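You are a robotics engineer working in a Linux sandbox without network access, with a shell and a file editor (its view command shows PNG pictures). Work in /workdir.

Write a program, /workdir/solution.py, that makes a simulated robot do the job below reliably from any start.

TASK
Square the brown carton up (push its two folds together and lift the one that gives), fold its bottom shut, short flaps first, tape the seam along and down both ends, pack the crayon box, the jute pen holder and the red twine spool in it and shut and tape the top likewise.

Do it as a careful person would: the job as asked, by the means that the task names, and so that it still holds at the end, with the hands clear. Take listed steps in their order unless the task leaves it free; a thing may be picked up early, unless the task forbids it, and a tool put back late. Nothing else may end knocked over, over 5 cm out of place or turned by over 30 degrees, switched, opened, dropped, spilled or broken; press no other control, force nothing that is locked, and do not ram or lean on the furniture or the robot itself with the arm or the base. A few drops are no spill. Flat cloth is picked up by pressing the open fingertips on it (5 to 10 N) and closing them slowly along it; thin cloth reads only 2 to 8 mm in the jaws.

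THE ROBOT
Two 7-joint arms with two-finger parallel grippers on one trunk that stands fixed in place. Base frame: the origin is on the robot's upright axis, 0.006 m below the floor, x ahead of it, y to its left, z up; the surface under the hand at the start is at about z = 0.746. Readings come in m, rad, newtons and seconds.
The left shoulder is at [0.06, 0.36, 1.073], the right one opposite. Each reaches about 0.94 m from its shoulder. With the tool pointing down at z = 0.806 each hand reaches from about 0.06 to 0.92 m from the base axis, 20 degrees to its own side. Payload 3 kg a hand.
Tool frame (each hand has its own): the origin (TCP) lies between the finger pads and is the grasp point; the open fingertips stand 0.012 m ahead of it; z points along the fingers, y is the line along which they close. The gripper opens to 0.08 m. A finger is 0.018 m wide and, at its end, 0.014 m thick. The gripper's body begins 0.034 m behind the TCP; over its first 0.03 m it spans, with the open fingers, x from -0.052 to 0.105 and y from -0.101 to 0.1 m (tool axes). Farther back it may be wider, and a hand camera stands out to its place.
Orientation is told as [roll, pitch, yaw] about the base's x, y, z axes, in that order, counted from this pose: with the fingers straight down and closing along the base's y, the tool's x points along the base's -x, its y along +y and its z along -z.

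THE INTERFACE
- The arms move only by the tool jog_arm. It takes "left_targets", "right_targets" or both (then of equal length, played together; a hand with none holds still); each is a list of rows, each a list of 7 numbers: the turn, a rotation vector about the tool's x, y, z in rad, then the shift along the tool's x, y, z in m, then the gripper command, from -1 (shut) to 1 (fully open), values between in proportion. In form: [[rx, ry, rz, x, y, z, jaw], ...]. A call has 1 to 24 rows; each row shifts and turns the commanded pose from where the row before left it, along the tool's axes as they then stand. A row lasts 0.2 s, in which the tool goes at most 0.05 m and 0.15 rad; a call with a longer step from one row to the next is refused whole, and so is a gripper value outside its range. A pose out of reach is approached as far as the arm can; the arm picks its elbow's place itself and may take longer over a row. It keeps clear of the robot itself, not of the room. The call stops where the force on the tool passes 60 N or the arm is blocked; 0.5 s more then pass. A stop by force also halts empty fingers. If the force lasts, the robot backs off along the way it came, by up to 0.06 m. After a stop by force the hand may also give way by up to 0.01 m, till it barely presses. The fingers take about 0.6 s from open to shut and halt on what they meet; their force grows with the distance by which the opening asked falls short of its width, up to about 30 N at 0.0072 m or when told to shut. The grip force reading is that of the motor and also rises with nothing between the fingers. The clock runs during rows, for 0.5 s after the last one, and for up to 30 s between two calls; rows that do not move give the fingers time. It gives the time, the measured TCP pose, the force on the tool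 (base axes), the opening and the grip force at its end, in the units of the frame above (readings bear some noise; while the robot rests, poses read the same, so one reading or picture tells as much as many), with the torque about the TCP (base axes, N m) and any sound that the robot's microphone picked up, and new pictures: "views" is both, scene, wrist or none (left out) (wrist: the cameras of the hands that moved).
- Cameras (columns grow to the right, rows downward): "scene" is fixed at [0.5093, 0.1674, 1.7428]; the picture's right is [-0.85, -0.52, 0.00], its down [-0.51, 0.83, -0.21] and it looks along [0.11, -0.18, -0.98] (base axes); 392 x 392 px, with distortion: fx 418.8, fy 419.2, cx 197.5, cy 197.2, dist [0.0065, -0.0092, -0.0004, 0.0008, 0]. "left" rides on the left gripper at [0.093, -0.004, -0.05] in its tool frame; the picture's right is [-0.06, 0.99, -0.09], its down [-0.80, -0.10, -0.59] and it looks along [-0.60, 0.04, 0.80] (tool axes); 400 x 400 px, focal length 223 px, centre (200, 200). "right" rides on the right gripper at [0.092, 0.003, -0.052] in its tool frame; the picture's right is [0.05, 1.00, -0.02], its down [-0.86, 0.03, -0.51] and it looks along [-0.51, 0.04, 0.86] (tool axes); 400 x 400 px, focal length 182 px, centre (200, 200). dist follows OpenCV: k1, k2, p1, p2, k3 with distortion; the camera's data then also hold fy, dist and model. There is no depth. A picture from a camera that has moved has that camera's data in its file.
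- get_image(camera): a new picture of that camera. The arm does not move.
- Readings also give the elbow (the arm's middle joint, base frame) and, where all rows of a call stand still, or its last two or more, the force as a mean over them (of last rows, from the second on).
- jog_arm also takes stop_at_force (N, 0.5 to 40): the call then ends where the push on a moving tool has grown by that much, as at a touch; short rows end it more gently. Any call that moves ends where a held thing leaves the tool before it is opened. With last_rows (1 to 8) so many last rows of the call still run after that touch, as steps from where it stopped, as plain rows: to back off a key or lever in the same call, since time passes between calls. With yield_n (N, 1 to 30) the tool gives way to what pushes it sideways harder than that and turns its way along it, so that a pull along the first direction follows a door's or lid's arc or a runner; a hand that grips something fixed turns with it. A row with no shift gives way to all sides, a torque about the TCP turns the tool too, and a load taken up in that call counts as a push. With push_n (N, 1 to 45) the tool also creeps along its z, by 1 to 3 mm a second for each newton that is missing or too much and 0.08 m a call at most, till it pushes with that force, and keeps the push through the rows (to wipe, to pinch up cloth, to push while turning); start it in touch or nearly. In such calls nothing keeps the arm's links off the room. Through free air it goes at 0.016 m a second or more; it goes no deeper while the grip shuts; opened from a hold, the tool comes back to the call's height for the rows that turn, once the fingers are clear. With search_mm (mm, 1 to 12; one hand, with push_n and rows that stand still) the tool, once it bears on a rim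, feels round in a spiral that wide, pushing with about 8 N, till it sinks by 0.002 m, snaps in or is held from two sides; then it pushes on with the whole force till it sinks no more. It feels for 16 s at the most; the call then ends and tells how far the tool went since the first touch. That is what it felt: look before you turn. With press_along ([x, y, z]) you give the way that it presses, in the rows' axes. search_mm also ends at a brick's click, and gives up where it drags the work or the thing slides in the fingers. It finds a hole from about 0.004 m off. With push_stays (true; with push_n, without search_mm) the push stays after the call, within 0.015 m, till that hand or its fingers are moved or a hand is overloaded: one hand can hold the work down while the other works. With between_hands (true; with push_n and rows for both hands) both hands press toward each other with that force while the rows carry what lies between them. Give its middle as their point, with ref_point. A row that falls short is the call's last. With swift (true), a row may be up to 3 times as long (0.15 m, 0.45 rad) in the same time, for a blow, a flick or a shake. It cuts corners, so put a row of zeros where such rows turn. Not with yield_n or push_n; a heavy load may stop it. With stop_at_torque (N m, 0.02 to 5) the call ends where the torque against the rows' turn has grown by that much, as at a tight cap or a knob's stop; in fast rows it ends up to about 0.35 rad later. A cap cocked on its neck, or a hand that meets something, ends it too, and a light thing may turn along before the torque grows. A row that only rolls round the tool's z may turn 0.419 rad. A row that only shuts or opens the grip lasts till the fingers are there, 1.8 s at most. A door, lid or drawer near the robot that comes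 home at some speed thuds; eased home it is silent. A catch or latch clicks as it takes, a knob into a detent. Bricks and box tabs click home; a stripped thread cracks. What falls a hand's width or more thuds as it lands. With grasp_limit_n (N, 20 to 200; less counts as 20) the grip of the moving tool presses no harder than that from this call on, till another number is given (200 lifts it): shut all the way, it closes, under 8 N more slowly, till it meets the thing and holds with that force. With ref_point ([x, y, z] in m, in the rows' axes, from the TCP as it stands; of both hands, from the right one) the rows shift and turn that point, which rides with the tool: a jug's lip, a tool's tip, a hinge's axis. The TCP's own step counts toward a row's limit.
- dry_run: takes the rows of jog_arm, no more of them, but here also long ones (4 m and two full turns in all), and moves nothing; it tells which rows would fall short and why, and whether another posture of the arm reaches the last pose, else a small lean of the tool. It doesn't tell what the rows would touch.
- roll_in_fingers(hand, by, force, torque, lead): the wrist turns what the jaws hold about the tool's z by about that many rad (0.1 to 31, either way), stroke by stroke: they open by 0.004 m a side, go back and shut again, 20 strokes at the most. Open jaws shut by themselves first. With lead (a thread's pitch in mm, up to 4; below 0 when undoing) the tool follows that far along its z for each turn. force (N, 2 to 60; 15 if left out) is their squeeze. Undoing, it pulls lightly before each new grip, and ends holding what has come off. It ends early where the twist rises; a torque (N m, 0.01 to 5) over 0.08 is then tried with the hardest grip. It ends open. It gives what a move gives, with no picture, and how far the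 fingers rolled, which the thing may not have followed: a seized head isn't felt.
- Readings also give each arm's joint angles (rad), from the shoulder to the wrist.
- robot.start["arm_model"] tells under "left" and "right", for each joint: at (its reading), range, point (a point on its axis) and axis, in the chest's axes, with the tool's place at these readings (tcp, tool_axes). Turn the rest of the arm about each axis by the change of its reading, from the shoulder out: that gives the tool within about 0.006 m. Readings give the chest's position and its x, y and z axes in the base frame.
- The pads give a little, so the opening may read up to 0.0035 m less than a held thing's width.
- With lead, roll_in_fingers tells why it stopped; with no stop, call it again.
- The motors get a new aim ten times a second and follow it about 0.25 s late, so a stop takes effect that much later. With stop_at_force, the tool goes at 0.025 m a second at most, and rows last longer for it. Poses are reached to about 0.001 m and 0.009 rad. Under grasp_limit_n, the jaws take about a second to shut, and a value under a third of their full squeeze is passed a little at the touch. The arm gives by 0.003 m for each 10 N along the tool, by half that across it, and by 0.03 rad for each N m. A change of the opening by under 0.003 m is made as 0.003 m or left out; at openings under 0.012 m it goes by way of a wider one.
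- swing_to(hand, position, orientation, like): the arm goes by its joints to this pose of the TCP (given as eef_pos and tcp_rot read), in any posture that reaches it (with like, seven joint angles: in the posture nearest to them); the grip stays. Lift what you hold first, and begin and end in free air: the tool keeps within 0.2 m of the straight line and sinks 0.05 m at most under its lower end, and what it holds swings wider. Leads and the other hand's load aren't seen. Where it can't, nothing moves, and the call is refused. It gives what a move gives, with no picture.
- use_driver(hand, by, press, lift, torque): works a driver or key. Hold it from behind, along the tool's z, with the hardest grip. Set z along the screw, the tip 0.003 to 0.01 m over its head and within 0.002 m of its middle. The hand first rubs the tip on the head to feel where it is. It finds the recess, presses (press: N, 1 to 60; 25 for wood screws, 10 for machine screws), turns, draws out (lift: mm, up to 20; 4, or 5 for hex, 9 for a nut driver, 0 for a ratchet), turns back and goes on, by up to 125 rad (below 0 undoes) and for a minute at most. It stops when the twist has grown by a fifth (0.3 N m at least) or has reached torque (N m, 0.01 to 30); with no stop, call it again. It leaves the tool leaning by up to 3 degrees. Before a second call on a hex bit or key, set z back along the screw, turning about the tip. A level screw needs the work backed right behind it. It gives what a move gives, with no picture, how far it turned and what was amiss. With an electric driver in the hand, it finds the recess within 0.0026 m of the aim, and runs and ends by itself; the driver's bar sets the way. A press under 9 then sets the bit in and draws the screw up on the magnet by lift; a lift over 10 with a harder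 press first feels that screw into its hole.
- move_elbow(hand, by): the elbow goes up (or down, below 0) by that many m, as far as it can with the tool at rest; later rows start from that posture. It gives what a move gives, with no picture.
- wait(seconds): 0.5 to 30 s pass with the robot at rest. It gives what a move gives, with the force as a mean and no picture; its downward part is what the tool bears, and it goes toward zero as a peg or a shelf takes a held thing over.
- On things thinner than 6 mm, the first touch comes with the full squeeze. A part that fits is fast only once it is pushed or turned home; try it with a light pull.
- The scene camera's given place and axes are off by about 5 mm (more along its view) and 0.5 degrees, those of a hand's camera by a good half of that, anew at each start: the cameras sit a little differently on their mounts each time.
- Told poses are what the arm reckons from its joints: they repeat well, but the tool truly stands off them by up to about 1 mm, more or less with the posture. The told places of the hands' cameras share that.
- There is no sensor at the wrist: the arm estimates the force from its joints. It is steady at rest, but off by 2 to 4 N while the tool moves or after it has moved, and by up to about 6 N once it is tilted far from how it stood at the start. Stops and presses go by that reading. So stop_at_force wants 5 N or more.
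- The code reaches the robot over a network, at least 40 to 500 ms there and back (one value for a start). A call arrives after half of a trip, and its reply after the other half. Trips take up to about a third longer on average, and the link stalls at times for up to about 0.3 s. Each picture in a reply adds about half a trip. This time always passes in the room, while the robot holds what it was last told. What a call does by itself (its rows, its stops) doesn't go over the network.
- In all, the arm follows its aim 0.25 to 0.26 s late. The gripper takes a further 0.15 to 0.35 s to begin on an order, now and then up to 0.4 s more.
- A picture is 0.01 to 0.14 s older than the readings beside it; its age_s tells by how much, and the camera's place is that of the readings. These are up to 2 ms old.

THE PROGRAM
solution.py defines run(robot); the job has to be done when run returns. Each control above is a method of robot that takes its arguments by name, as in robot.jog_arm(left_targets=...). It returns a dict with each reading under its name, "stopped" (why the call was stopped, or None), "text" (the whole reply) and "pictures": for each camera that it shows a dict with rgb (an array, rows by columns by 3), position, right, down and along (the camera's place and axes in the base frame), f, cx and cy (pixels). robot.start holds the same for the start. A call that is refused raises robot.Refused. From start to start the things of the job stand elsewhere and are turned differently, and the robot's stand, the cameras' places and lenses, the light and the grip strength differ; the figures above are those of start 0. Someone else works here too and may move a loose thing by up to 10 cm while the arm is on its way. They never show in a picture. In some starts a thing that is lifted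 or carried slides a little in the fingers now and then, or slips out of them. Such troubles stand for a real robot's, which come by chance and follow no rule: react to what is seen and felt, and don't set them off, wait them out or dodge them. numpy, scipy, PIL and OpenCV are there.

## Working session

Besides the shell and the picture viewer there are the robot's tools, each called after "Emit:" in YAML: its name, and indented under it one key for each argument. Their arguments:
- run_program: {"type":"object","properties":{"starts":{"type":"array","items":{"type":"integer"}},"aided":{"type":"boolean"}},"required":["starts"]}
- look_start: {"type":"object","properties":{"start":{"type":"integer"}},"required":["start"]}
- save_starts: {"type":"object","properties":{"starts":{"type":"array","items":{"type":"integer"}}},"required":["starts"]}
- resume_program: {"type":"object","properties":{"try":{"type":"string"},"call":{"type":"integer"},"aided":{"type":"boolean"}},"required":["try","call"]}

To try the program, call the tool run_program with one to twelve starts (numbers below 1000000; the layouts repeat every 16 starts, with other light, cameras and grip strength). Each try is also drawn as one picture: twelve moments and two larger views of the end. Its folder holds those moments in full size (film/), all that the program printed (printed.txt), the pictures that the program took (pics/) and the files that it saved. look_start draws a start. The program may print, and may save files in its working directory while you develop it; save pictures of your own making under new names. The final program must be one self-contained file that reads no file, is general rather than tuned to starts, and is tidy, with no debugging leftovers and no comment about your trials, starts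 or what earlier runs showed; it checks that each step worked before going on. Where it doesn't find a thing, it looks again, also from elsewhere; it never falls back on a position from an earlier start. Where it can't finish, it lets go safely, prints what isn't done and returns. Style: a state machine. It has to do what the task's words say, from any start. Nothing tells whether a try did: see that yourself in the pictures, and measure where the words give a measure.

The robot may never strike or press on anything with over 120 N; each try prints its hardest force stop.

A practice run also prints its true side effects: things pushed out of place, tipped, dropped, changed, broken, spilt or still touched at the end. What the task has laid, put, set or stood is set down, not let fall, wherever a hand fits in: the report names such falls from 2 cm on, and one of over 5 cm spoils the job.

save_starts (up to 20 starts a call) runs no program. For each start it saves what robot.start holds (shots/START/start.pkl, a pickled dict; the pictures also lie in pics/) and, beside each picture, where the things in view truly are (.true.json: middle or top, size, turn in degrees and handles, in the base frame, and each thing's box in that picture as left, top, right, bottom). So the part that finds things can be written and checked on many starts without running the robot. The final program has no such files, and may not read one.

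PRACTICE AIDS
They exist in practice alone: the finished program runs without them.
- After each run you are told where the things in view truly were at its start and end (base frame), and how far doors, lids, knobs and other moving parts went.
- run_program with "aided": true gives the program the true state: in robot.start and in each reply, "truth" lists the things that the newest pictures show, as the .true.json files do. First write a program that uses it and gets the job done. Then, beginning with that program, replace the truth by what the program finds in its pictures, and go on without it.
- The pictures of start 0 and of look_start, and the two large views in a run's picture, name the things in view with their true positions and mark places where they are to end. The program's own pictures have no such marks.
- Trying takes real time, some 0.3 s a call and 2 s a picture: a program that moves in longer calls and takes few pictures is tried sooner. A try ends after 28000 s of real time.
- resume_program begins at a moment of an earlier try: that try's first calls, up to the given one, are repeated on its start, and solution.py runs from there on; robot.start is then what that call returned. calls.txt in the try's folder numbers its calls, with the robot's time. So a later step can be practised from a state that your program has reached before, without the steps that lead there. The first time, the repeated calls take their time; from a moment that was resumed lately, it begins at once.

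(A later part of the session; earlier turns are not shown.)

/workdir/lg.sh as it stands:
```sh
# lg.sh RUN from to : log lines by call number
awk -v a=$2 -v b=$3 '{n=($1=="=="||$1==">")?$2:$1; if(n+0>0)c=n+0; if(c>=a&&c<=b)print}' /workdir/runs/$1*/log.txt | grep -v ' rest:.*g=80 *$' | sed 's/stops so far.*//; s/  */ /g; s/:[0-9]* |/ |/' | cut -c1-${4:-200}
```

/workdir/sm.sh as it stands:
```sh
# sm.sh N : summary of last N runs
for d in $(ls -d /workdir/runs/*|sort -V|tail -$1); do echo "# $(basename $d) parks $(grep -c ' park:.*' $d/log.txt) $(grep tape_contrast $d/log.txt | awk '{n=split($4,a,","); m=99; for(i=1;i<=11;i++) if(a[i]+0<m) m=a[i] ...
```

Emit:
run_program:
  starts: [24,25,28,30,17,19,20,21,22,23]
  aided: true

```text
start 24: the program ran to its end; ended at 101 s after 59 calls; force stops 0; side effects: none; picture: runs/070_start24/film.png
truly, at the start (base frame, m): brown carton middle [0.493, -0.445, 0.733], turned -132.0 degrees; crayon box middle [0.751, -0.341, 0.742], turned -10.0 degrees; brown carton inside top [0.458, -0.413, 0.81], turned -132.0 degrees; jute pen holder middle [0.569, -0.279, 0.765], turned 153.0 degrees; red twine spool middle [0.693, -0.146, 0.753], turned 11.0 degrees; brown carton back bottom flap middle [0.324, -0.494, 0.742], turned to 0.0 degrees (shut 90.0, open 0.0); brown carton back wall middle [0.392, -0.556, 0.742], turned to 178.0 degrees (shut 90.0, open 0.0); brown carton right bottom flap middle [0.304, -0.523, 0.735], turned to -0.0 degrees (shut 90.0, open 0.0); brown carton right wall middle [0.368, -0.582, 0.735], turned to 2.0 degrees (shut 90.0, open 0.0); brown carton back top flap middle [0.46, -0.617, 0.742], turned to 0.0 degrees (shut 90.0, open 0.0); brown carton front bottom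 flap middle [0.425, -0.383, 0.733], turned to 0.0 degrees (shut 90.0, open 0.0); brown carton right top flap middle [0.433, -0.64, 0.735], turned to -0.0 degrees (shut 90.0, open 0.0); brown carton left bottom flap middle [0.451, -0.36, 0.739], turned to 0.0 degrees (shut 90.0, open 0.0); brown carton left wall middle [0.516, -0.419, 0.739], turned to 2.0 degrees (shut 90.0, open 0.0); brown carton front top flap middle [0.56, -0.506, 0.733], turned to 0.0 degrees (shut 90.0, open 0.0); brown carton left top flap middle [0.581, -0.477, 0.739], turned to 0.0 degrees (shut 90.0, open 0.0)
truly, at the end (base frame, m): crayon box middle [0.751, -0.341, 0.742], turned -10.0 degrees; brown carton inside top [0.458, -0.413, 0.81], turned -132.0 degrees; jute pen holder middle [0.737, -0.221, 0.765], turned 153.0 degrees; red twine spool middle [0.234, -0.615, 0.753], turned 10.0 degrees; brown carton right bottom flap middle [0.304, -0.523, 0.735], turned to -0.0 degrees (shut 90.0, open 0.0); brown carton right wall middle [0.368, -0.582, 0.735], turned to 2.0 degrees (shut 90.0, open 0.0); brown carton back bottom flap middle [0.324, -0.494, 0.742], turned to 0.0 degrees (shut 90.0, open 0.0); brown carton back wall middle [0.392, -0.556, 0.742], turned to 178.0 degrees (shut 90.0, open 0.0); red tape gun middle [0.284, -0.792, 0.76], turned -38.0 degrees; brown carton right top flap middle [0.433, -0.64, 0.735], turned to -0.0 degrees (shut 90.0, open 0.0); brown carton back top flap middle [0.46, -0.617, 0.742], turned to 0.0 degrees (shut 90.0, open 0.0); brown carton front bottom flap middle [0.425, -0.383, 0.733], turned to 0.0 degrees (shut 90.0, open 0.0); brown carton left bottom flap middle [0.451, -0.36, 0.739], turned to 0.0 degrees (shut 90.0, open 0.0); brown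 carton left wall middle [0.516, -0.419, 0.739], turned to 2.0 degrees (shut 90.0, open 0.0); brown carton front top flap middle [0.56, -0.506, 0.733], turned to 0.0 degrees (shut 90.0, open 0.0)
truly, parts that move: brown carton back bottom flap turns from 90 (shut) to 0 (open) degrees: 0 at the start, 0 to 0 on the way, 0 at the end; brown carton back wall turns from 90 (shut) to 0 (open) degrees: 178 at the start, 178 to 178 on the way, 178 at the end; brown carton right bottom flap turns from 90 (shut) to 0 (open) degrees: -0 at the start, -0 to -0 on the way, -0 at the end; brown carton right wall turns from 90 (shut) to 0 (open) degrees: 2 at the start, 2 to 2 on the way, 2 at the end; brown carton back top flap turns from 90 (shut) to 0 (open) degrees: 0 at the start, 0 to 0 on the way, 0 at the end; brown carton front bottom flap turns from 90 (shut) to 0 (open) degrees: 0 at the start, 0 to 0 on the way, 0 at the end; brown carton right top flap turns from 90 (shut) to 0 (open) degrees: -0 at the start, -0 to -0 on the way, -0 at the end; brown carton left bottom flap turns from 90 (shut) to 0 (open) degrees: 0 at the start, 0 to 0 on the way, 0 at the end

start 25: the program ran to its end; ended at 562 s after 341 calls; force stops 0; side effects: none; picture: runs/070_start25/film.png
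truly, at the start (base frame, m): brown carton middle [0.494, -0.051, 0.743], turned -87.0 degrees; crayon box middle [0.675, 0.24, 0.754], turned -153.0 degrees; brown carton inside top [0.447, -0.053, 0.82], turned -87.0 degrees; jute pen holder middle [0.54, 0.223, 0.777], turned 162.0 degrees; red twine spool middle [0.486, 0.124, 0.763], turned -13.0 degrees; brown carton back top flap middle [0.594, -0.195, 0.752], turned to 0.0 degrees (shut 90.0, open 0.0); brown carton right top flap middle [0.592, -0.23, 0.746], turned to -0.0 degrees (shut 90.0, open 0.0); brown carton back wall middle [0.503, -0.2, 0.752], turned to 178.0 degrees (shut 90.0, open 0.0); carton leaflet middle [0.833, -0.125, 0.874], turned -95.0 degrees; brown carton right wall middle [0.505, -0.236, 0.746], turned to 2.0 degrees (shut 90.0, open 0.0); brown carton front top flap middle [0.585, -0.045, 0.743], turned to 0.0 degrees (shut 90.0, open 0.0); red tape gun middle [0.536, -0.422, 0.77], turned 64.0 degrees; brown carton left top flap middle [0.579, -0.01, 0.75], turned to 0.0 degrees (shut 90.0, open 0.0); brown carton back bottom flap middle [0.412, -0.206, 0.752], turned to 0.0 degrees (shut 90.0, open 0.0); brown carton right bottom flap middle [0.417, -0.24, 0.746], turned to -0.0 degrees (shut 90.0, open 0.0); brown carton left wall middle [0.492, -0.016, 0.75], turned to 2.0 degrees (shut 90.0, open 0.0)
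truly, at the end (base frame, m): brown carton middle [0.476, 0.147, 0.87], turned -175.0 degrees; crayon box middle [0.695, 0.234, 0.754], turned -135.0 degrees; brown carton inside top [0.483, 0.071, 0.917], turned -175.0 degrees; jute pen holder middle [0.402, 0.332, 0.777], turned 161.0 degrees; red twine spool middle [0.541, 0.367, 0.763], turned -13.0 degrees; brown carton front bottom flap middle [0.478, 0.118, 0.948], turned to 50.8 degrees (shut 90.0, open 0.0); brown carton right bottom flap middle [0.406, 0.062, 0.919], turned to 91.5 degrees (shut 90.0, open 0.0); brown carton back bottom flap middle [0.481, 0.023, 0.948], turned to 50.7 degrees (shut 90.0, open 0.0); brown carton left bottom flap middle [0.553, 0.079, 0.919], turned to 90.4 degrees (shut 90.0, open 0.0); brown carton right wall middle [0.368, 0.06, 0.87], turned to 87.4 degrees (shut 90.0, open 0.0); brown carton back wall middle [0.483, -0.006, 0.87], turned to 92.6 degrees (shut 90.0, open 0.0); brown carton front top flap middle [0.476, 0.147, 0.779], turned to 1.5 degrees (shut 90.0, open 0.0); brown carton right top flap middle [0.368, 0.061, 0.783], turned to -0.0 degrees (shut 90.0, open 0.0); brown carton back top flap middle [0.483, -0.006, 0.779], turned to 0.1 degrees (shut 90.0, open 0.0); red tape gun middle [0.669, -0.088, 0.791], turned 167.0 degrees
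truly, parts that move: brown carton back top flap turns from 90 (shut) to 0 (open) degrees: 0 at the start, -0.3 to 0.9 on the way, 0.1 at the end; brown carton right top flap turns from 90 (shut) to 0 (open) degrees: -0 at the start, -0 to -0 on the way, -0 at the end; brown carton back wall turns from 90 (shut) to 0 (open) degrees: 178 at the start, 86 to 178 on the way, 92.6 at the end; brown carton right wall turns from 90 (shut) to 0 (open) degrees: 2 at the start, 2 to 94 on the way, 87.4 at the end; brown carton front top flap turns from 90 (shut) to 0 (open) degrees: 0 at the start, 0 to 1.5 on the way, 1.5 at the end; brown carton left top flap turns from 90 (shut) to 0 (open) degrees: 0 at the start, 0 to 0 on the way, 0 at the end; brown carton back bottom flap turns from 90 (shut) to 0 (open) degrees: 0 at the start, -0.1 to 90.3 on the way, 50.7 at the end; brown carton right bottom flap turns from 90 (shut) to 0 (open) degrees: -0 at the start, -0 to 172 on the way, 91.5 at the end

start 28: the program ran to its end; ended at 711 s after 343 calls; force stops 0; side effects: none; picture: runs/070_start28/film.png
truly, at the start (base frame, m): brown carton middle [0.654, 0.095, 0.743], turned -73.0 degrees; crayon box middle [0.799, 0.305, 0.753], turned -97.0 degrees; brown carton inside top [0.609, 0.081, 0.819], turned -73.0 degrees; jute pen holder middle [0.647, 0.431, 0.776], turned 128.0 degrees; red twine spool middle [0.542, 0.292, 0.763], turned 97.0 degrees; brown carton back bottom flap middle [0.611, -0.075, 0.752], turned to 0.0 degrees (shut 90.0, open 0.0); brown carton front bottom flap middle [0.567, 0.068, 0.743], turned to 0.0 degrees (shut 90.0, open 0.0); brown carton left bottom flap middle [0.56, 0.103, 0.749], turned to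 0.0 degrees (shut 90.0, open 0.0); brown carton right bottom flap middle [0.625, -0.108, 0.745], turned to -0.0 degrees (shut 90.0, open 0.0); brown carton back wall middle [0.698, -0.049, 0.752], turned to 178.0 degrees (shut 90.0, open 0.0); brown carton left wall middle [0.644, 0.128, 0.749], turned to 2.0 degrees (shut 90.0, open 0.0); brown carton right wall middle [0.708, -0.083, 0.745], turned to 2.0 degrees (shut 90.0, open 0.0); brown carton back top flap middle [0.785, -0.022, 0.752], turned to 0.0 degrees (shut 90.0, open 0.0); brown carton front top flap middle [0.742, 0.121, 0.743], turned to 0.0 degrees (shut 90.0, open 0.0); brown carton left top flap middle [0.728, 0.154, 0.749], turned to 0.0 degrees (shut 90.0, open 0.0); brown carton right top flap middle [0.792, -0.057, 0.745], turned to -0.0 degrees (shut 90.0, open 0.0)
truly, at the end (base frame, m): brown carton middle [0.652, 0.073, 0.796], turned -22.0 degrees; crayon box middle [0.76, 0.356, 0.753], turned -119.0 degrees; jute pen holder middle [0.647, 0.431, 0.776], turned 128.0 degrees; red twine spool middle [0.542, 0.292, 0.763], turned 97.0 degrees; brown carton front top flap middle [0.662, 0.099, 0.875], turned to -47.8 degrees (shut 90.0, open 0.0); brown carton back top flap middle [0.59, -0.099, 0.874], turned to -48.9 degrees (shut 90.0, open 0.0); brown carton left top flap middle [0.522, 0.042, 0.883], turned to -0.3 degrees (shut 90.0, open 0.0); brown carton back wall middle [0.601, -0.072, 0.796], turned to 92.5 degrees (shut 90.0, open 0.0)
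truly, parts that move: brown carton back bottom flap turns from 90 (shut) to 0 (open) degrees: 0 at the start, -0.1 to 90.5 on the way, 90.2 at the end; brown carton front bottom flap turns from 90 (shut) to 0 (open) degrees: 0 at the start, 0 to 90.4 on the way, 90.3 at the end; brown carton left bottom flap turns from 90 (shut) to 0 (open) degrees: 0 at the start, 0 to 166.5 on the way, 90 at the end; brown carton right bottom flap turns from 90 (shut) to 0 (open) degrees: -0 at the start, -0 to 172 on the way, 94.1 at the end; brown carton back wall turns from 90 (shut) to 0 (open) degrees: 178 at the start, 86.6 to 178 on the way, 92.5 at the end; brown carton left wall turns from 90 (shut) to 0 (open) degrees: 2 at the start, 2 to 93.4 on the way, 87.5 at the end; brown carton right wall turns from 90 (shut) to 0 (open) degrees: 2 at the start, 2 to 93.4 on the way, 87.5 at the end; brown carton back top flap turns from 90 (shut) to 0 (open) degrees: 0 at the start, -97.4 to 1.1 on the way, -48.9 at the end

start 30: the program ran to its end; ended at 802 s after 439 calls; force stops 0; side effects: none; picture: runs/070_start30/film.png
truly, at the start (base frame, m): brown carton middle [0.571, 0.155, 0.741], turned -36.0 degrees; crayon box middle [0.637, 0.43, 0.751], turned 94.0 degrees; brown carton inside top [0.543, 0.117, 0.818], turned -36.0 degrees; jute pen holder middle [0.413, 0.312, 0.776], turned -19.0 degrees; red twine spool middle [0.508, 0.422, 0.761], turned -61.0 degrees; brown carton left bottom flap middle [0.491, 0.105, 0.747], turned to 0.0 degrees (shut 90.0, open 0.0); brown carton front bottom flap middle [0.517, 0.081, 0.741], turned to 0.0 degrees (shut 90.0, open 0.0); brown carton left wall middle [0.542, 0.175, 0.747],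 turned to 2.0 degrees (shut 90.0, open 0.0); brown carton back bottom flap middle [0.638, -0.008, 0.75], turned to 0.0 degrees (shut 90.0, open 0.0); brown carton right bottom flap middle [0.668, -0.025, 0.744], turned to -0.0 degrees (shut 90.0, open 0.0); brown carton back wall middle [0.692, 0.066, 0.75], turned to 178.0 degrees (shut 90.0, open 0.0); brown carton left top flap middle [0.594, 0.246, 0.747], turned to 0.0 degrees (shut 90.0, open 0.0); brown carton front top flap middle [0.625, 0.228, 0.741], turned to 0.0 degrees (shut 90.0, open 0.0); brown carton back top flap middle [0.746, 0.14, 0.75], turned to 0.0 degrees (shut 90.0, open 0.0); red tape gun middle [0.578, -0.313, 0.768], turned 56.0 degrees
truly, at the end (base frame, m): brown carton middle [0.518, 0.092, 0.794], turned 0.0 degrees; brown carton left top flap middle [0.448, 0.017, 0.843], turned to 90.3 degrees (shut 90.0, open 0.0); brown carton front top flap middle [0.518, 0.054, 0.847], turned to 90.3 degrees (shut 90.0, open 0.0); brown carton back top flap middle [0.525, -0.023, 0.847], turned to 90.3 degrees (shut 90.0, open 0.0); brown carton left wall middle [0.409, 0.015, 0.794], turned to 87.4 degrees (shut 90.0, open 0.0); brown carton back wall middle [0.525, -0.061, 0.794], turned to 92.6 degrees (shut 90.0, open 0.0); red tape gun middle [0.581, -0.311, 0.768], turned 57.0 degrees
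truly, parts that move: brown carton left bottom flap turns from 90 (shut) to 0 (open) degrees: 0 at the start, 0 to 169.8 on the way, 89.8 at the end; brown carton front bottom flap turns from 90 (shut) to 0 (open) degrees: 0 at the start, 0 to 90.5 on the way, 90.1 at the end; brown carton left wall turns from 90 (shut) to 0 (open) degrees: 2 at the start, 2 to 93.6 on the way, 87.4 at the end; brown carton back bottom flap turns from 90 (shut) to 0 (open) degrees: 0 at the start, -0.3 to 90.5 on the way, 90.1 at the end; brown carton right bottom flap turns from 90 (shut) to 0 (open) degrees: -0 at the start, -0.1 to 172 on the way, 94.8 at the end; brown carton back wall turns from 90 (shut) to 0 (open) degrees: 178 at the start, 86.4 to 178 on the way, 92.6 at the end; brown carton left top flap turns from 90 (shut) to 0 (open) degrees: 0 at the start, 0 to 171.4 on the way, 90.3 at the end; brown carton front top flap turns from 90 (shut) to 0 (open) degrees: 0 at the start, -97.7 to 90.3 on the way, 90.3 at the end

start 17: the program ran to its end; ended at 717 s after 386 calls; force stops 0; side effects: none; picture: runs/070_start17/film.png
truly, at the start (base frame, m): brown carton middle [0.614, 0.016, 0.749], turned -86.0 degrees; crayon box middle [0.757, 0.284, 0.76], turned -97.0 degrees; brown carton inside top [0.567, 0.013, 0.825], turned -86.0 degrees; jute pen holder middle [0.503, 0.285, 0.783], turned 88.0 degrees; red twine spool middle [0.667, 0.366, 0.768], turned -141.0 degrees; brown carton back bottom flap middle [0.534, -0.14, 0.758], turned to 0.0 degrees (shut 90.0, open 0.0); brown carton front bottom flap middle [0.523, 0.01, 0.749], turned to 0.0 degrees (shut 90.0, open 0.0); brown carton left bottom flap middle [0.524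, 0.045, 0.755], turned to 0.0 degrees (shut 90.0, open 0.0); brown carton right bottom flap middle [0.54, -0.174, 0.751], turned to -0.0 degrees (shut 90.0, open 0.0); brown carton back wall middle [0.625, -0.133, 0.758], turned to 178.0 degrees (shut 90.0, open 0.0); brown carton left wall middle [0.611, 0.051, 0.755], turned to 2.0 degrees (shut 90.0, open 0.0); brown carton right wall middle [0.627, -0.168, 0.751], turned to 2.0 degrees (shut 90.0, open 0.0)
truly, at the end (base frame, m): brown carton middle [0.544, 0.072, 0.802], turned -2.0 degrees; brown carton left top flap middle [0.471, -0.001, 0.851], turned to 90.4 degrees (shut 90.0, open 0.0); brown carton front top flap middle [0.543, 0.034, 0.855], turned to 90.4 degrees (shut 90.0, open 0.0); brown carton back top flap middle [0.547, -0.044, 0.855], turned to 90.3 degrees (shut 90.0, open 0.0); brown carton back wall middle [0.546, -0.082, 0.802], turned to 92.5 degrees (shut 90.0, open 0.0); brown carton left wall middle [0.433, -0.001, 0.802], turned to 87.5 degrees (shut 90.0, open 0.0); brown carton right top flap middle [0.619, -0.009, 0.85], turned to 91.1 degrees (shut 90.0, open 0.0); brown carton right wall middle [0.657, -0.009, 0.802], turned to 87.5 degrees (shut 90.0, open 0.0); red tape gun middle [0.605, -0.339, 0.776], turned -37.0 degrees
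truly, parts that move: brown carton back bottom flap turns from 90 (shut) to 0 (open) degrees: 0 at the start, -0.1 to 90.3 on the way, 90 at the end; brown carton front bottom flap turns from 90 (shut) to 0 (open) degrees: 0 at the start, 0 to 90.3 on the way, 90 at the end; brown carton left bottom flap turns from 90 (shut) to 0 (open) degrees: 0 at the start, 0 to 172 on the way, 89.7 at the end; brown carton right bottom flap turns from 90 (shut) to 0 (open) degrees: -0 at the start, -0 to 172 on the way, 89.7 at the end; brown carton back wall turns from 90 (shut) to 0 (open) degrees: 178 at the start, 86.6 to 178 on the way, 92.5 at the end; brown carton left wall turns from 90 (shut) to 0 (open) degrees: 2 at the start, 2 to 93.4 on the way, 87.5 at the end; brown carton right wall turns from 90 (shut) to 0 (open) degrees: 2 at the start, 2 to 93.4 on the way, 87.5 at the end; brown carton left top flap turns from 90 (shut) to 0 (open) degrees: 0 at the start, 0 to 170.3 on the way, 90.4 at the end

start 19: the program ran to its end; ended at 923 s after 386 calls; force stops 0; side effects: none; picture: runs/070_start19/film.png
truly, at the start (base frame, m): brown carton middle [0.631, 0.188, 0.739], turned -56.0 degrees; crayon box middle [0.754, 0.366, 0.748], turned -105.0 degrees; brown carton inside top [0.592, 0.161, 0.815], turned -56.0 degrees; jute pen holder middle [0.522, 0.391, 0.77], turned -63.0 degrees; red twine spool middle [0.594, 0.473, 0.758], turned 173.0 degrees; brown carton back bottom flap middle [0.64, 0.012, 0.748], turned to 0.0 degrees (shut 90.0, open 0.0); brown carton right bottom flap middle [0.663, -0.014, 0.741], turned to -0.0 degrees (shut 90.0, open 0.0); brown carton back wall middle [0.715, 0.064, 0.748], turned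 to 178.0 degrees (shut 90.0, open 0.0); brown carton right wall middle [0.735, 0.035, 0.741], turned to 2.0 degrees (shut 90.0, open 0.0); brown carton front bottom flap middle [0.555, 0.136, 0.739], turned to 0.0 degrees (shut 90.0, open 0.0); brown carton left bottom flap middle [0.539, 0.167, 0.745], turned to 0.0 degrees (shut 90.0, open 0.0); brown carton back top flap middle [0.791, 0.116, 0.748], turned to 0.0 degrees (shut 90.0, open 0.0); brown carton left wall middle [0.611, 0.217, 0.745], turned to 2.0 degrees (shut 90.0, open 0.0); red tape gun middle [0.72, -0.248, 0.766], turned -38.0 degrees; brown carton front top flap middle [0.706, 0.239, 0.739], turned to 0.0 degrees (shut 90.0, open 0.0); brown carton left top flap middle [0.683, 0.266, 0.745], turned to 0.0 degrees (shut 90.0, open 0.0)
truly, at the end (base frame, m): brown carton middle [0.59, 0.086, 0.792], turned -8.0 degrees; brown carton left top flap middle [0.51, 0.022, 0.84], turned to 91.5 degrees (shut 90.0, open 0.0); brown carton front top flap middle [0.585, 0.049, 0.845], turned to 90.4 degrees (shut 90.0, open 0.0); brown carton back top flap middle [0.58, -0.029, 0.845], turned to 90.3 degrees (shut 90.0, open 0.0); brown carton back wall middle [0.575, -0.066, 0.792], turned to 92.5 degrees (shut 90.0, open 0.0); brown carton left wall middle [0.472, 0.026, 0.792], turned to 87.5 degrees (shut 90.0, open 0.0); brown carton right top flap middle [0.655, -0.002, 0.839], turned to 92.2 degrees (shut 90.0, open 0.0); brown carton right wall middle [0.693, -0.006, 0.792], turned to 87.5 degrees (shut 90.0, open 0.0)
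truly, parts that move: brown carton back bottom flap turns from 90 (shut) to 0 (open) degrees: 0 at the start, -0.3 to 90.3 on the way, 90 at the end; brown carton right bottom flap turns from 90 (shut) to 0 (open) degrees: -0 at the start, -0 to 168.7 on the way, 89.7 at the end; brown carton back wall turns from 90 (shut) to 0 (open) degrees: 178 at the start, 85.3 to 178 on the way, 92.5 at the end; brown carton right wall turns from 90 (shut) to 0 (open) degrees: 2 at the start, 2 to 94.7 on the way, 87.5 at the end; brown carton front bottom flap turns from 90 (shut) to 0 (open) degrees: 0 at the start, 0 to 90.3 on the way, 90 at the end; brown carton left bottom flap turns from 90 (shut) to 0 (open) degrees: 0 at the start, 0 to 167.5 on the way, 89.7 at the end; brown carton back top flap turns from 90 (shut) to 0 (open) degrees: 0 at the start, -97.7 to 90.4 on the way, 90.3 at the end; brown carton left wall turns from 90 (shut) to 0 (open) degrees: 2 at the start, 2 to 94.7 on the way, 87.5 at the end

start 20: the program ran to its end; ended at 866 s after 448 calls; force stops 0; side effects: none; picture: runs/070_start20/film.png
truly, at the start (base frame, m): brown carton middle [0.601, 0.001, 0.732], turned -69.0 degrees; crayon box middle [0.729, 0.299, 0.743], turned 104.0 degrees; brown carton inside top [0.557, -0.016, 0.809], turned -69.0 degrees; jute pen holder middle [0.537, 0.234, 0.764], turned -150.0 degrees; red twine spool middle [0.622, 0.339, 0.753], turned 15.0 degrees; brown carton back bottom flap middle [0.57, -0.172, 0.741], turned to 0.0 degrees (shut 90.0, open 0.0); brown carton back wall middle [0.655, -0.139, 0.741], turned to 178.0 degrees (shut 90.0, open 0.0); brown carton front bottom flap middle [0.516, -0.032,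 0.732], turned to 0.0 degrees (shut 90.0, open 0.0); brown carton left bottom flap middle [0.507, 0.002, 0.739], turned to 0.0 degrees (shut 90.0, open 0.0); brown carton back top flap middle [0.74, -0.106, 0.741], turned to 0.0 degrees (shut 90.0, open 0.0); brown carton left wall middle [0.589, 0.033, 0.739], turned to 2.0 degrees (shut 90.0, open 0.0); red tape gun middle [0.677, -0.371, 0.76], turned 35.0 degrees; brown carton front top flap middle [0.686, 0.034, 0.732], turned to 0.0 degrees (shut 90.0, open 0.0); brown carton left top flap middle [0.67, 0.065, 0.739], turned to 0.0 degrees (shut 90.0, open 0.0)
truly, at the end (base frame, m): brown carton middle [0.597, 0.065, 0.785], turned -8.0 degrees; brown carton left top flap middle [0.517, 0.0, 0.835], turned to 90.2 degrees (shut 90.0, open 0.0); brown carton front top flap middle [0.592, 0.027, 0.838], turned to 90.3 degrees (shut 90.0, open 0.0); brown carton back top flap middle [0.588, -0.05, 0.838], turned to 90.3 degrees (shut 90.0, open 0.0); brown carton left wall middle [0.479, 0.003, 0.785], turned to 87.5 degrees (shut 90.0, open 0.0); brown carton back wall middle [0.583, -0.088, 0.785], turned to 92.5 degrees (shut 90.0, open 0.0); brown carton right top flap middle [0.663, -0.023, 0.835], turned to 90.1 degrees (shut 90.0, open 0.0); brown carton right wall middle [0.701, -0.027, 0.785], turned to 87.5 degrees (shut 90.0, open 0.0); red tape gun middle [0.682, -0.373, 0.76], turned 36.0 degrees
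truly, parts that move: brown carton back bottom flap turns from 90 (shut) to 0 (open) degrees: 0 at the start, -0.3 to 90.3 on the way, 90 at the end; brown carton back wall turns from 90 (shut) to 0 (open) degrees: 178 at the start, 83 to 178 on the way, 92.5 at the end; brown carton front bottom flap turns from 90 (shut) to 0 (open) degrees: 0 at the start, -0.3 to 90.3 on the way, 90 at the end; brown carton left bottom flap turns from 90 (shut) to 0 (open) degrees: 0 at the start, 0 to 166.4 on the way, 89.7 at the end; brown carton back top flap turns from 90 (shut) to 0 (open) degrees: 0 at the start, -97.5 to 90.3 on the way, 90.3 at the end; brown carton left wall turns from 90 (shut) to 0 (open) degrees: 2 at the start, 2 to 97 on the way, 87.5 at the end; brown carton front top flap turns from 90 (shut) to 0 (open) degrees: 0 at the start, -96.4 to 90.3 on the way, 90.3 at the end; brown carton left top flap turns from 90 (shut) to 0 (open) degrees: 0 at the start, 0 to 170.9 on the way, 90.2 at the end

start 21: the program ran to its end; ended at 893 s after 430 calls; force stops 0; side effects: none; picture: runs/070_start21/film.png
truly, at the start (base frame, m): brown carton middle [0.632, -0.045, 0.744], turned -71.0 degrees; crayon box middle [0.731, 0.229, 0.754], turned -50.0 degrees; brown carton inside top [0.587, -0.06, 0.821], turned -71.0 degrees; jute pen holder middle [0.574, 0.218, 0.777], turned 55.0 degrees; red twine spool middle [0.576, 0.343, 0.763], turned 98.0 degrees; brown carton back bottom flap middle [0.594, -0.217, 0.753], turned to 0.0 degrees (shut 90.0, open 0.0); brown carton back wall middle [0.68, -0.187, 0.753], turned to 178.0 degrees (shut 90.0, open 0.0); brown carton front bottom flap middle [0.545, -0.075, 0.744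], turned to 0.0 degrees (shut 90.0, open 0.0); brown carton left bottom flap middle [0.538, -0.04, 0.751], turned to 0.0 degrees (shut 90.0, open 0.0); brown carton left wall middle [0.621, -0.012, 0.751], turned to 2.0 degrees (shut 90.0, open 0.0); brown carton back top flap middle [0.767, -0.158, 0.753], turned to 0.0 degrees (shut 90.0, open 0.0); brown carton front top flap middle [0.718, -0.016, 0.744], turned to 0.0 degrees (shut 90.0, open 0.0); brown carton left top flap middle [0.703, 0.016, 0.751], turned to 0.0 degrees (shut 90.0, open 0.0); red tape gun middle [0.603, -0.435, 0.771], turned 40.0 degrees; carton leaflet middle [0.921, -0.099, 0.875], turned -82.0 degrees
truly, at the end (base frame, m): brown carton middle [0.547, 0.076, 0.797], turned -6.0 degrees; brown carton left top flap middle [0.468, 0.009, 0.846], turned to 91.2 degrees (shut 90.0, open 0.0); brown carton front top flap middle [0.543, 0.038, 0.85], turned to 90.4 degrees (shut 90.0, open 0.0); brown carton back top flap middle [0.541, -0.039, 0.85], turned to 90.3 degrees (shut 90.0, open 0.0); brown carton left wall middle [0.43, 0.011, 0.797], turned to 87.5 degrees (shut 90.0, open 0.0); brown carton back wall middle [0.537, -0.077, 0.797], turned to 92.5 degrees (shut 90.0, open 0.0); brown carton right top flap middle [0.615, -0.01, 0.845], turned to 92.0 degrees (shut 90.0, open 0.0); brown carton right wall middle [0.653, -0.013, 0.797], turned to 87.5 degrees (shut 90.0, open 0.0)
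truly, parts that move: brown carton back bottom flap turns from 90 (shut) to 0 (open) degrees: 0 at the start, -0.1 to 90.3 on the way, 90 at the end; brown carton back wall turns from 90 (shut) to 0 (open) degrees: 178 at the start, 84.4 to 178 on the way, 92.5 at the end; brown carton front bottom flap turns from 90 (shut) to 0 (open) degrees: 0 at the start, 0 to 90.3 on the way, 90 at the end; brown carton left bottom flap turns from 90 (shut) to 0 (open) degrees: 0 at the start, 0 to 171.6 on the way, 89.7 at the end; brown carton left wall turns from 90 (shut) to 0 (open) degrees: 2 at the start, 2 to 95.6 on the way, 87.5 at the end; brown carton back top flap turns from 90 (shut) to 0 (open) degrees: 0 at the start, -97.8 to 90.4 on the way, 90.3 at the end; brown carton front top flap turns from 90 (shut) to 0 (open) degrees: 0 at the start, -97 to 90.4 on the way, 90.4 at the end; brown carton left top flap turns from 90 (shut) to 0 (open) degrees: 0 at the start, 0 to 171.6 on the way, 91.2 at the end

start 22: the program ran to its end; ended at 855 s after 371 calls; force stops 0; side effects: none; picture: runs/070_start22/film.png
truly, at the start (base frame, m): brown carton middle [0.53, 0.077, 0.734], turned -85.0 degrees; crayon box middle [0.688, 0.298, 0.743], turned 52.0 degrees; brown carton inside top [0.483, 0.073, 0.811], turned -85.0 degrees; jute pen holder middle [0.452, 0.323, 0.766], turned 172.0 degrees; red twine spool middle [0.508, 0.383, 0.753], turned 142.0 degrees; brown carton back bottom flap middle [0.452, -0.08, 0.743], turned to 0.0 degrees (shut 90.0, open 0.0); brown carton back wall middle [0.543, -0.072, 0.743], turned to 178.0 degrees (shut 90.0, open 0.0); brown carton right wall middle [0.546, -0.108, 0.736], turned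 to 2.0 degrees (shut 90.0, open 0.0); brown carton front bottom flap middle [0.439, 0.069, 0.734], turned to 0.0 degrees (shut 90.0, open 0.0); brown carton back top flap middle [0.634, -0.065, 0.743], turned to 0.0 degrees (shut 90.0, open 0.0); brown carton left bottom flap middle [0.44, 0.105, 0.74], turned to 0.0 degrees (shut 90.0, open 0.0); brown carton left wall middle [0.527, 0.112, 0.74], turned to 2.0 degrees (shut 90.0, open 0.0); brown carton front top flap middle [0.621, 0.085, 0.734], turned to 0.0 degrees (shut 90.0, open 0.0); brown carton left top flap middle [0.614, 0.119, 0.74], turned to 0.0 degrees (shut 90.0, open 0.0); red tape gun middle [0.531, -0.306, 0.761], turned -36.0 degrees; carton leaflet middle [0.878, -0.079, 0.865], turned -98.0 degrees
truly, at the end (base frame, m): brown carton middle [0.509, 0.081, 0.787], turned -6.0 degrees; brown carton left top flap middle [0.432, 0.014, 0.835], turned to 91.7 degrees (shut 90.0, open 0.0); brown carton front top flap middle [0.506, 0.043, 0.84], turned to 90.4 degrees (shut 90.0, open 0.0); brown carton back top flap middle [0.504, -0.034, 0.84], turned to 90.3 degrees (shut 90.0, open 0.0); brown carton back wall middle [0.5, -0.072, 0.787], turned to 92.5 degrees (shut 90.0, open 0.0); brown carton left wall middle [0.393, 0.016, 0.787], turned to 87.5 degrees (shut 90.0, open 0.0); red tape gun middle [0.536, -0.303, 0.761], turned -35.0 degrees
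truly, parts that move: brown carton back bottom flap turns from 90 (shut) to 0 (open) degrees: 0 at the start, 0 to 90.4 on the way, 90 at the end; brown carton back wall turns from 90 (shut) to 0 (open) degrees: 178 at the start, 85.9 to 178 on the way, 92.5 at the end; brown carton right wall turns from 90 (shut) to 0 (open) degrees: 2 at the start, 2 to 90.3 on the way, 87.5 at the end; brown carton front bottom flap turns from 90 (shut) to 0 (open) degrees: 0 at the start, 0 to 90.4 on the way, 90.2 at the end; brown carton back top flap turns from 90 (shut) to 0 (open) degrees: 0 at the start, -96.8 to 90.4 on the way, 90.3 at the end; brown carton left bottom flap turns from 90 (shut) to 0 (open) degrees: 0 at the start, 0 to 171.1 on the way, 89.9 at the end; brown carton left wall turns from 90 (shut) to 0 (open) degrees: 2 at the start, 2 to 94.1 on the way, 87.5 at the end; brown carton front top flap turns from 90 (shut) to 0 (open) degrees: 0 at the start, -98.2 to 90.4 on the way, 90.4 at the end

start 23: the program ran to its end; ended at 777 s after 392 calls; force stops 0; side effects: none; picture: runs/070_start23/film.png
truly, at the start (base frame, m): brown carton middle [0.478, 0.107, 0.737], turned -104.0 degrees; crayon box middle [0.672, 0.285, 0.748], turned -103.0 degrees; brown carton inside top [0.433, 0.118, 0.814], turned -104.0 degrees; jute pen holder middle [0.483, 0.319, 0.768], turned 31.0 degrees; red twine spool middle [0.534, 0.419, 0.757], turned 8.0 degrees; brown carton back top flap middle [0.532, -0.06, 0.746], turned to 0.0 degrees (shut 90.0, open 0.0); brown carton front top flap middle [0.567, 0.086, 0.737], turned to 0.0 degrees (shut 90.0, open 0.0); brown carton back wall middle [0.443, -0.039, 0.746], turned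 to 178.0 degrees (shut 90.0, open 0.0); brown carton left top flap middle [0.572, 0.121, 0.744], turned to 0.0 degrees (shut 90.0, open 0.0); brown carton right wall middle [0.435, -0.073, 0.74], turned to 2.0 degrees (shut 90.0, open 0.0); brown carton left wall middle [0.487, 0.141, 0.744], turned to 2.0 degrees (shut 90.0, open 0.0); brown carton back bottom flap middle [0.354, -0.017, 0.746], turned to 0.0 degrees (shut 90.0, open 0.0); brown carton front bottom flap middle [0.39, 0.129, 0.737], turned to 0.0 degrees (shut 90.0, open 0.0); brown carton left bottom flap middle [0.402, 0.162, 0.744], turned to 0.0 degrees (shut 90.0, open 0.0); red tape gun middle [0.508, -0.265, 0.764], turned 20.0 degrees; carton leaflet middle [0.89, -0.122, 0.868], turned -77.0 degrees
truly, at the end (base frame, m): brown carton middle [0.519, 0.068, 0.79], turned -9.0 degrees; brown carton left top flap middle [0.437, 0.005, 0.839], turned to 90.6 degrees (shut 90.0, open 0.0); brown carton front top flap middle [0.513, 0.03, 0.843], turned to 90.4 degrees (shut 90.0, open 0.0); brown carton back top flap middle [0.506, -0.047, 0.843], turned to 90.3 degrees (shut 90.0, open 0.0); brown carton back wall middle [0.5, -0.085, 0.79], turned to 92.6 degrees (shut 90.0, open 0.0); brown carton left wall middle [0.399, 0.01, 0.79], turned to 87.4 degrees (shut 90.0, open 0.0); brown carton right top flap middle [0.582, -0.022, 0.839], turned to 91.4 degrees (shut 90.0, open 0.0); red tape gun middle [0.512, -0.263, 0.764], turned 21.0 degrees; brown carton right wall middle [0.62, -0.027, 0.79], turned to 87.4 degrees (shut 90.0, open 0.0)
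truly, parts that move: brown carton back top flap turns from 90 (shut) to 0 (open) degrees: 0 at the start, -97.6 to 90.4 on the way, 90.3 at the end; brown carton front top flap turns from 90 (shut) to 0 (open) degrees: 0 at the start, -97.3 to 90.4 on the way, 90.4 at the end; brown carton back wall turns from 90 (shut) to 0 (open) degrees: 178 at the start, 80.9 to 178 on the way, 92.6 at the end; brown carton left top flap turns from 90 (shut) to 0 (open) degrees: 0 at the start, 0 to 169 on the way, 90.6 at the end; brown carton right wall turns from 90 (shut) to 0 (open) degrees: 2 at the start, 2 to 99.1 on the way, 87.4 at the end; brown carton left wall turns from 90 (shut) to 0 (open) degrees: 2 at the start, 2 to 99.1 on the way, 87.4 at the end; brown carton back bottom flap turns from 90 (shut) to 0 (open) degrees: 0 at the start, -1.5 to 90.3 on the way, 90 at the end; brown carton front bottom flap turns from 90 (shut) to 0 (open) degrees: 0 at the start, -1.5 to 90.4 on the way, 90 at the end
```

```bash
cd /workdir; bash sm.sh 10
```

```text
# 070_start17 parks 2 [179: 27 21,22 16,15][386: 26 19,19 11,11] snaps 2
    386 !! Done.
# 070_start19 parks 1 [175: 25 29,30 13,12][386: 24 25,26 9,8] snaps 2
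    386 !! Done.
# 070_start20 parks 1 [160: 24 25,25 13,11][448: 23 22,23 9,9] snaps 3
    368 !! tape: stopped in row 14 (right hand): the held thing left the tool
    448 !! Done.
# 070_start21 parks 1 [164: 28 24,23 14,15][430: 26 21,20 10,10] snaps 2
    212 !! pack: stopped in row 14 (left hand): the held thing left the tool
    254 !! pack: stopped in row 4 (left hand): the held thing left the tool
    291 !! pack: stopped in row 4 (left hand): the held thing left the tool
    430 !! Done.
# 070_start22 parks 1 [160: 22 23,23 12,11][371: 22 21,20 9,8] snaps 2
    371 !! Done.
# 070_start23 parks 2 [175: 21 29,28 10,12][392: 21 25,24 10,9] snaps 2
    392 !! Done.
# 070_start24 parks 2  snaps 0
    43 !! slide: the left hand fell short
    48 !! slide: the left hand fell short
    52 !! slide: the left hand fell short
    56 !! slide: the left hand fell short
    59 !! Not done: squaring the carton, shutting and taping the bottom, packing the crayon box, packing the twine spool, packing 
# 070_start25 parks 4  snaps 0
    153 !! tape: stopped in row 13 (right hand): the held thing left the tool
    215 !! tape: the tape gun is not where it seems to be
    277 !! tape: the tape gun is not where it seems to be
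    339 !! tape: the tape gun is not where it seems to be
    341 !! Not done: shutting and taping the bottom, packing the crayon box, packing the twine spool, packing the pen holder, shut
# 070_start28 parks 1 [203: 23 32,31 13,14] snaps 1
    253 !! pack: the left forearm leant on something, up to 20 N
    280 !! pack: the left forearm leant on something, up to 13 N
    308 !! pack: the left forearm leant on something, up to 20 N
    334 !! pack: the left forearm leant on something, up to 12 N
    343 !! Not done: packing the crayon box, packing the twine spool, packing the pen holder, shutting and taping the top
# 070_start30 parks 1 [223: 28 32,32 20,19][439: 27 27,27 15,15] snaps 2
    439 !! Done.
```

```bash
cd /workdir && bash lg.sh 070_start24 28 44 170; echo; bash lg.sh 070_start25 146 172 190; echo; bash lg.sh 070_start28 240 254 190; echo; bash lg.sh 070_start20 364 385 170
```

```text
 28 make_way | l 350,270,1080 F=-1,-1,1 g=80 
 30 approach | r 693,-147,988 F=-1,0,-1 g=71 
 31 approach | r 693,-146,897 F=-1,0,-1 g=71 
 > 32 find twine spool 0.53 693,-148,732/-38.7
 > 32 polish 694,-148,732/-33.9 [25.6 43.6]
 33 approach | r 695,-148,818 e=1,0,3 r=0 F=-1,0,-1 g=71 
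 > 34 find twine spool 0.54 693,-147,732/-38.7
 > 34 polish 693,-147,732/-39.7 [26. 43.5]
 35 take | r 694,-147,768 F=0,0,-1 g=71 
 36 take | r 694,-147,768 F=0,0,-1 g=51 
 38 park | r 234,-616,786 F=1,1,-1 g=51 spool:234,-614,772/10
 39 put | r 234,-617,786 F=0,1,-1 g=51 
 40 put | r 235,-616,767 e=1,0,4 r=0 F=0,1,0 g=51 row 8 (right hand): changed by as much as was asked; the com spool:234,-614,753/10
 41 put | r 235,-617,767 F=0,1,-1 g=65 
 42 put | r 235,-617,967 F=-1,1,-2 g=65 
== 42 make_room t=78 LW=2
== 42 slide t=78 LW=2
!! slide: the left hand fell short
 44 retrace | l 350,270,1080 F=0,-2,2 g=80 | r 235,-617,967 F=0,1,-2 g=65 

 > 146 find tape gun 0.67 471,-487,742/60.0
 > 146 polish 471,-486,742/59.8 []
 147 approach | r 472,-487,821 F=1,0,2 g=60 
 > 148 find tape gun 0.64 471,-487,742/59.8
 > 148 polish 471,-487,742/59.9 []
 149 take | r 472,-487,772 F=1,1,1 g=60 
 150 take | r 472,-487,772 F=-1,-2,6 g=22 T=-0.11 
 151 tape | r 472,-487,820 F=1,1,-6 g=22 T=0.06 gun:478,-442,819/60
 153 tape | r 602,-69,1187 e=-54,-73,2 r=2 F=1,0,1 g=0 thud row 13 (right hand): the held thing left the tool; the comma BB=45 FB=45 carton:474,146,870/-173/t90 wall:486,-7,870/0 gun:669,-88
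!! tape: stopped in row 13 (right hand): the held thing left the tool; the commanded pose is now the measured one
 154 let_go | l 376,320,1142 F=-2,-2,2 g=80 
 155 let_go | r 602,-70,1187 F=0,0,0 g=0 
== 155 recover t=310 BB=45 FB=45 LB=90 RB=92 FT=1 LW=87
 > 160 fitted 0.46 along 481,70,742/5.9 (90, 90, 48, 45) skew 3 moved 9,38 err 1,1
== 160 fold_long t=316 BB=45 FB=45 LB=90 RB=92 FT=1 LW=87
 161 fold_long | l 469,184,989 F=-1,-1,0 g=59 | r 493,-42,989 F=0,2,4 g=60 
 162 fold_long | l 476,120,966 F=1,-1,2 g=59 | r 486,20,966 F=1,-3,3 g=60 BB=50 FB=49
 163 fold_long | l 476,112,940 e=0,-3,6 r=1 F=0,-8,18 g=59 | r 485,29,940 e=0,3,6 r=0 F=1,8,16 g=60 BB=90 FB=90
 164 fold_long | l 467,204,1074 F=-1,-1,0 g=59 | r 495,-63,1074 F=2,1,1 g=60 BB=48 FB=48 LW=88
 > 169 fitted 0.47 along 481,71,742/5.1 (90, 90, 51, 48) skew 3 moved 0,1 err 1,2
== 169 tape t=337 BB=48 FB=48 LB=90 RB=92 FT=1 LW=88
 170 tape | l 326,329,1141 F=1,-3,1 g=80 
 172 approach | r 471,-487,990 F=1,1,1 g=60 

 > 241 fitted 0.45 along 628,2,742/-20.6 (3, 0, -45, -51) skew -3 moved 1,0 err 0,1
== 241 pack t=504 BB=90 FB=90 LB=90 RB=94 BT=-49 FT=-48 LW=88
 242 make_way | r 350,-270,1080 F=0,0,0 g=80 
 244 approach | l 774,383,987 F=-1,-1,-2 g=71 
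 245 approach | l 774,383,896 F=-1,0,0 g=71 
 > 246 find crayon box 0.38 758,352,742/-120.9
 > 246 polish 757,352,742/-121.5 [50.3 25.6 23.8]
 247 approach | l 774,380,816 F=0,-1,-2 g=71 
 > 248 find crayon box 0.30 755,354,742/-118.7
 > 248 polish 756,355,742/-120.4 [51. 26.8 24.1]
 249 take | l 773,383,765 F=0,0,-1 g=71 
 250 take | l 773,383,766 F=0,0,-2 g=54 
 251 pack | l 638,28,952 F=-1,0,-5 g=54 box:628,3,931/-109/t15
 252 put | l 638,27,810 F=2,0,-3 g=54 box:628,1,790/-110/t15
 253 put | l 639,26,793 e=1,-2,5 r=1 F=1,1,-3 g=54 box:630,0,773/-109/t15 the left forearm leant on something, up to 20 N
!! pack: the left forearm leant on something, up to 20 N
 254 retrace | l 636,29,805 e=-2,1,-5 r=1 F=0,-1,-5 g=54 box:627,4,784/-110/t16 the left forearm leant on something, up to 22 N

 364 lay_strip | r 360,17,966 F=-3,3,-5 g=22 T=-0.09 gun:400,13,941/-8/t90
 365 leave_seam | l 548,233,960 F=0,-2,-1 g=60 
 367 tape | r 656,-414,1040 F=0,2,-3 g=22 T=-0.06 gun:682,-375,1038/35/t1
 368 put | r 659,-414,789 e=4,0,9 r=0 F=-2,-1,2 g=0 row 14 (right hand): the held thing left the tool; the comma gun:702,-388,759/37
!! tape: stopped in row 14 (right hand): the held thing left the tool; the commanded pose is now the measured one
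 369 let_go | l 548,234,998 F=0,-1,-1 g=60 
 370 let_go | r 659,-414,1019 F=0,1,1 g=0 
== 370 recover t=702 BB=90 FB=90 LB=90 RB=90 BT=90 FT=90 LT=90 RT=90 LW=88
 > 375 fitted 0.38 along 587,-12,731/-8.1 (87, 87, 108, 48) skew -2 moved 1,1 err -1,-1
== 375 fold_long t=708 BB=90 FB=90 LB=90 RB=90 BT=90 FT=90 LT=90 RT=90 LW=88
 376 fold_long | l 603,100,903 F=0,-1,0 g=60 | r 572,-124,904 F=-2,0,0 g=60 
 377 fold_long | l 594,37,881 F=0,0,0 g=60 | r 580,-62,881 F=-2,0,0 g=60 
 378 fold_long | l 594,32,855 e=0,0,6 r=0 F=-6,-1,12 g=60 | r 581,-56,855 e=0,0,6 r=0 F=-2,2,13 g=60 
 379 fold_long | l 606,121,989 F=-1,-1,-1 g=60 | r 568,-144,989 F=0,1,0 g=60 
 > 384 fitted 0.36 along 587,-13,731/-7.0 (48, 90, 111, 51) skew -2 moved 0,-2 err -1,-2
== 384 tape t=730 BB=90 FB=90 LB=90 RB=90 BT=90 FT=90 LT=90 RT=90 LW=88 box:589,-12,747/84 spool:592,19,782/-19
 385 tape | l 496,277,1071 F=1,0,0 g=80 
```

```bash
cd /workdir && bash lg.sh 070_start21 210 214 220; bash lg.sh 070_start21 252 256 220; bash lg.sh 070_start21 289 293 220; grep -n "find\|== " runs/070_start21/log.txt | awk '$3>205 && $3<320' | cut -c1-120 | head -40; cat runs/070_start21/printed.txt | tail -5; grep -h "left the tool" runs/*/log.txt | grep -v '!!' | cut -c1-200
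```

```text
 210 take | l 710,259,768 F=0,0,4 g=71 
 211 take | l 710,259,767 F=0,0,4 g=52 
 212 pack | l 573,223,953 e=30,194,0 r=0 F=-2,-2,4 g=43 thud row 14 (left hand): the held thing left the tool; the comman box:597,206,754/-71
!! pack: stopped in row 14 (left hand): the held thing left the tool; the commanded pose is now the measured one
 213 let_go | l 574,223,1026 F=-4,1,2 g=22 T=0.20 
 214 let_go | r 350,-270,1080 F=-2,-1,0 g=80 
== 214 recover t=471 BB=90 FB=90 LB=90 RB=90 BT=-50 FT=-49 LW=88
 252 take | l 576,343,776 F=-1,-1,4 g=71 
 253 take | l 576,343,776 F=-1,-1,4 g=48 
 254 pack | l 576,343,878 e=33,314,-63 r=9 F=-1,0,3 g=39 row 4 (left hand): the held thing left the tool; the command spool:577,342,763/94
!! pack: stopped in row 4 (left hand): the held thing left the tool; the commanded pose is now the measured one
 255 let_go | l 576,343,1026 F=-2,-1,2 g=15 
 256 let_go | r 350,-270,1080 F=0,-1,1 g=80 
== 256 recover t=542 BB=90 FB=90 LB=90 RB=90 BT=-50 FT=-49 LW=88
 289 take | l 472,262,805 F=-1,0,1 g=77 
 290 take | l 472,262,805 F=-1,-1,1 g=56 
 291 pack | l 471,261,915 e=-62,294,-54 r=21 F=-1,-2,2 g=44 row 4 (left hand): the held thing left the tool; the command holder:472,257,777/49
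!! pack: stopped in row 4 (left hand): the held thing left the tool; the commanded pose is now the measured one
 292 let_go | l 470,262,1026 F=-3,-2,0 g=23 T=0.08 
 293 let_go | r 350,-270,1080 F=-1,1,-1 g=80 
== 293 recover t=600 BB=90 FB=90 LB=90 RB=90 BT=-50 FT=-49 LW=88
172:  > 207 find crayon box 0.38 732,233,743/-50.8
175:  > 209 find crayon box 0.32 731,233,743/-50.8
190:  > 224 find crayon box 0.40 598,210,743/-71.6
195:  > 229 find crayon box 0.44 595,206,743/-71.8
198:  > 231 find crayon box 0.37 596,206,743/-71.8
207:  > 239 find crayon box 0.52 537,-1,746/-99.4
215:  > 249 find twine spool 0.56 575,343,743/-3.0
218:  > 251 find twine spool 0.59 576,343,743/-3.0
233:  > 266 find twine spool 0.56 577,342,743/-3.0
236:  > 268 find twine spool 0.57 576,342,743/-3.0
245:  > 276 find twine spool 0.50 543,30,770/-8.5
253:  > 286 find pen holder 0.43 473,258,743/-3.0
256:  > 288 find pen holder 0.39 470,261,743/-3.0
271:  > 303 find pen holder 0.43 472,261,743/-3.0
274:  > 305 find pen holder 0.44 471,260,743/-3.0
283:  > 313 find pen holder 0.47 533,-38,770/-24.1
  335 tape:1145 | r 654,-413,810 F=-1,2,1 g=0  row 6 (right hand): the held thing left the tool; the comman gun:684,-379,760/37
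  101 tape:1182 | r 582,-476,814 e=0,0,-9 r=0 F=-1,-1,-1 g=0  row 5 (right hand): the held thing left the tool; the comman 
  65 park:971 | l 710,256,785 e=-9,-1,0 r=11 F=-1,0,2 g=42  row 5 (left hand): the held thing left the tool; the command box:679,239,754/-152
  368 put:980 | r 659,-414,789 e=4,0,9 r=0 F=-2,-1,2 g=0  row 14 (right hand): the held thing left the tool; the comma gun:702,-388,759/37
  212 pack:1321 | l 573,223,953 e=30,194,0 r=0 F=-2,-2,4 g=43 thud row 14 (left hand): the held thing left the tool; the comman box:597,206,754/-71
  254 pack:1321 | l 576,343,878 e=33,314,-63 r=9 F=-1,0,3 g=39  row 4 (left hand): the held thing left the tool; the command spool:577,342,763/94
  291 pack:1321 | l 471,261,915 e=-62,294,-54 r=21 F=-1,-2,2 g=44  row 4 (left hand): the held thing left the tool; the command holder:472,257,777/49
  153 tape:1277 | r 602,-69,1187 e=-54,-73,2 r=2 F=1,0,1 g=0 thud row 13 (right hand): the held thing left the tool; the comma BB=45 FB=45 carton:474,146,870/-173/t90 wall:486,-7,870/0 gun:669,-88,791
```

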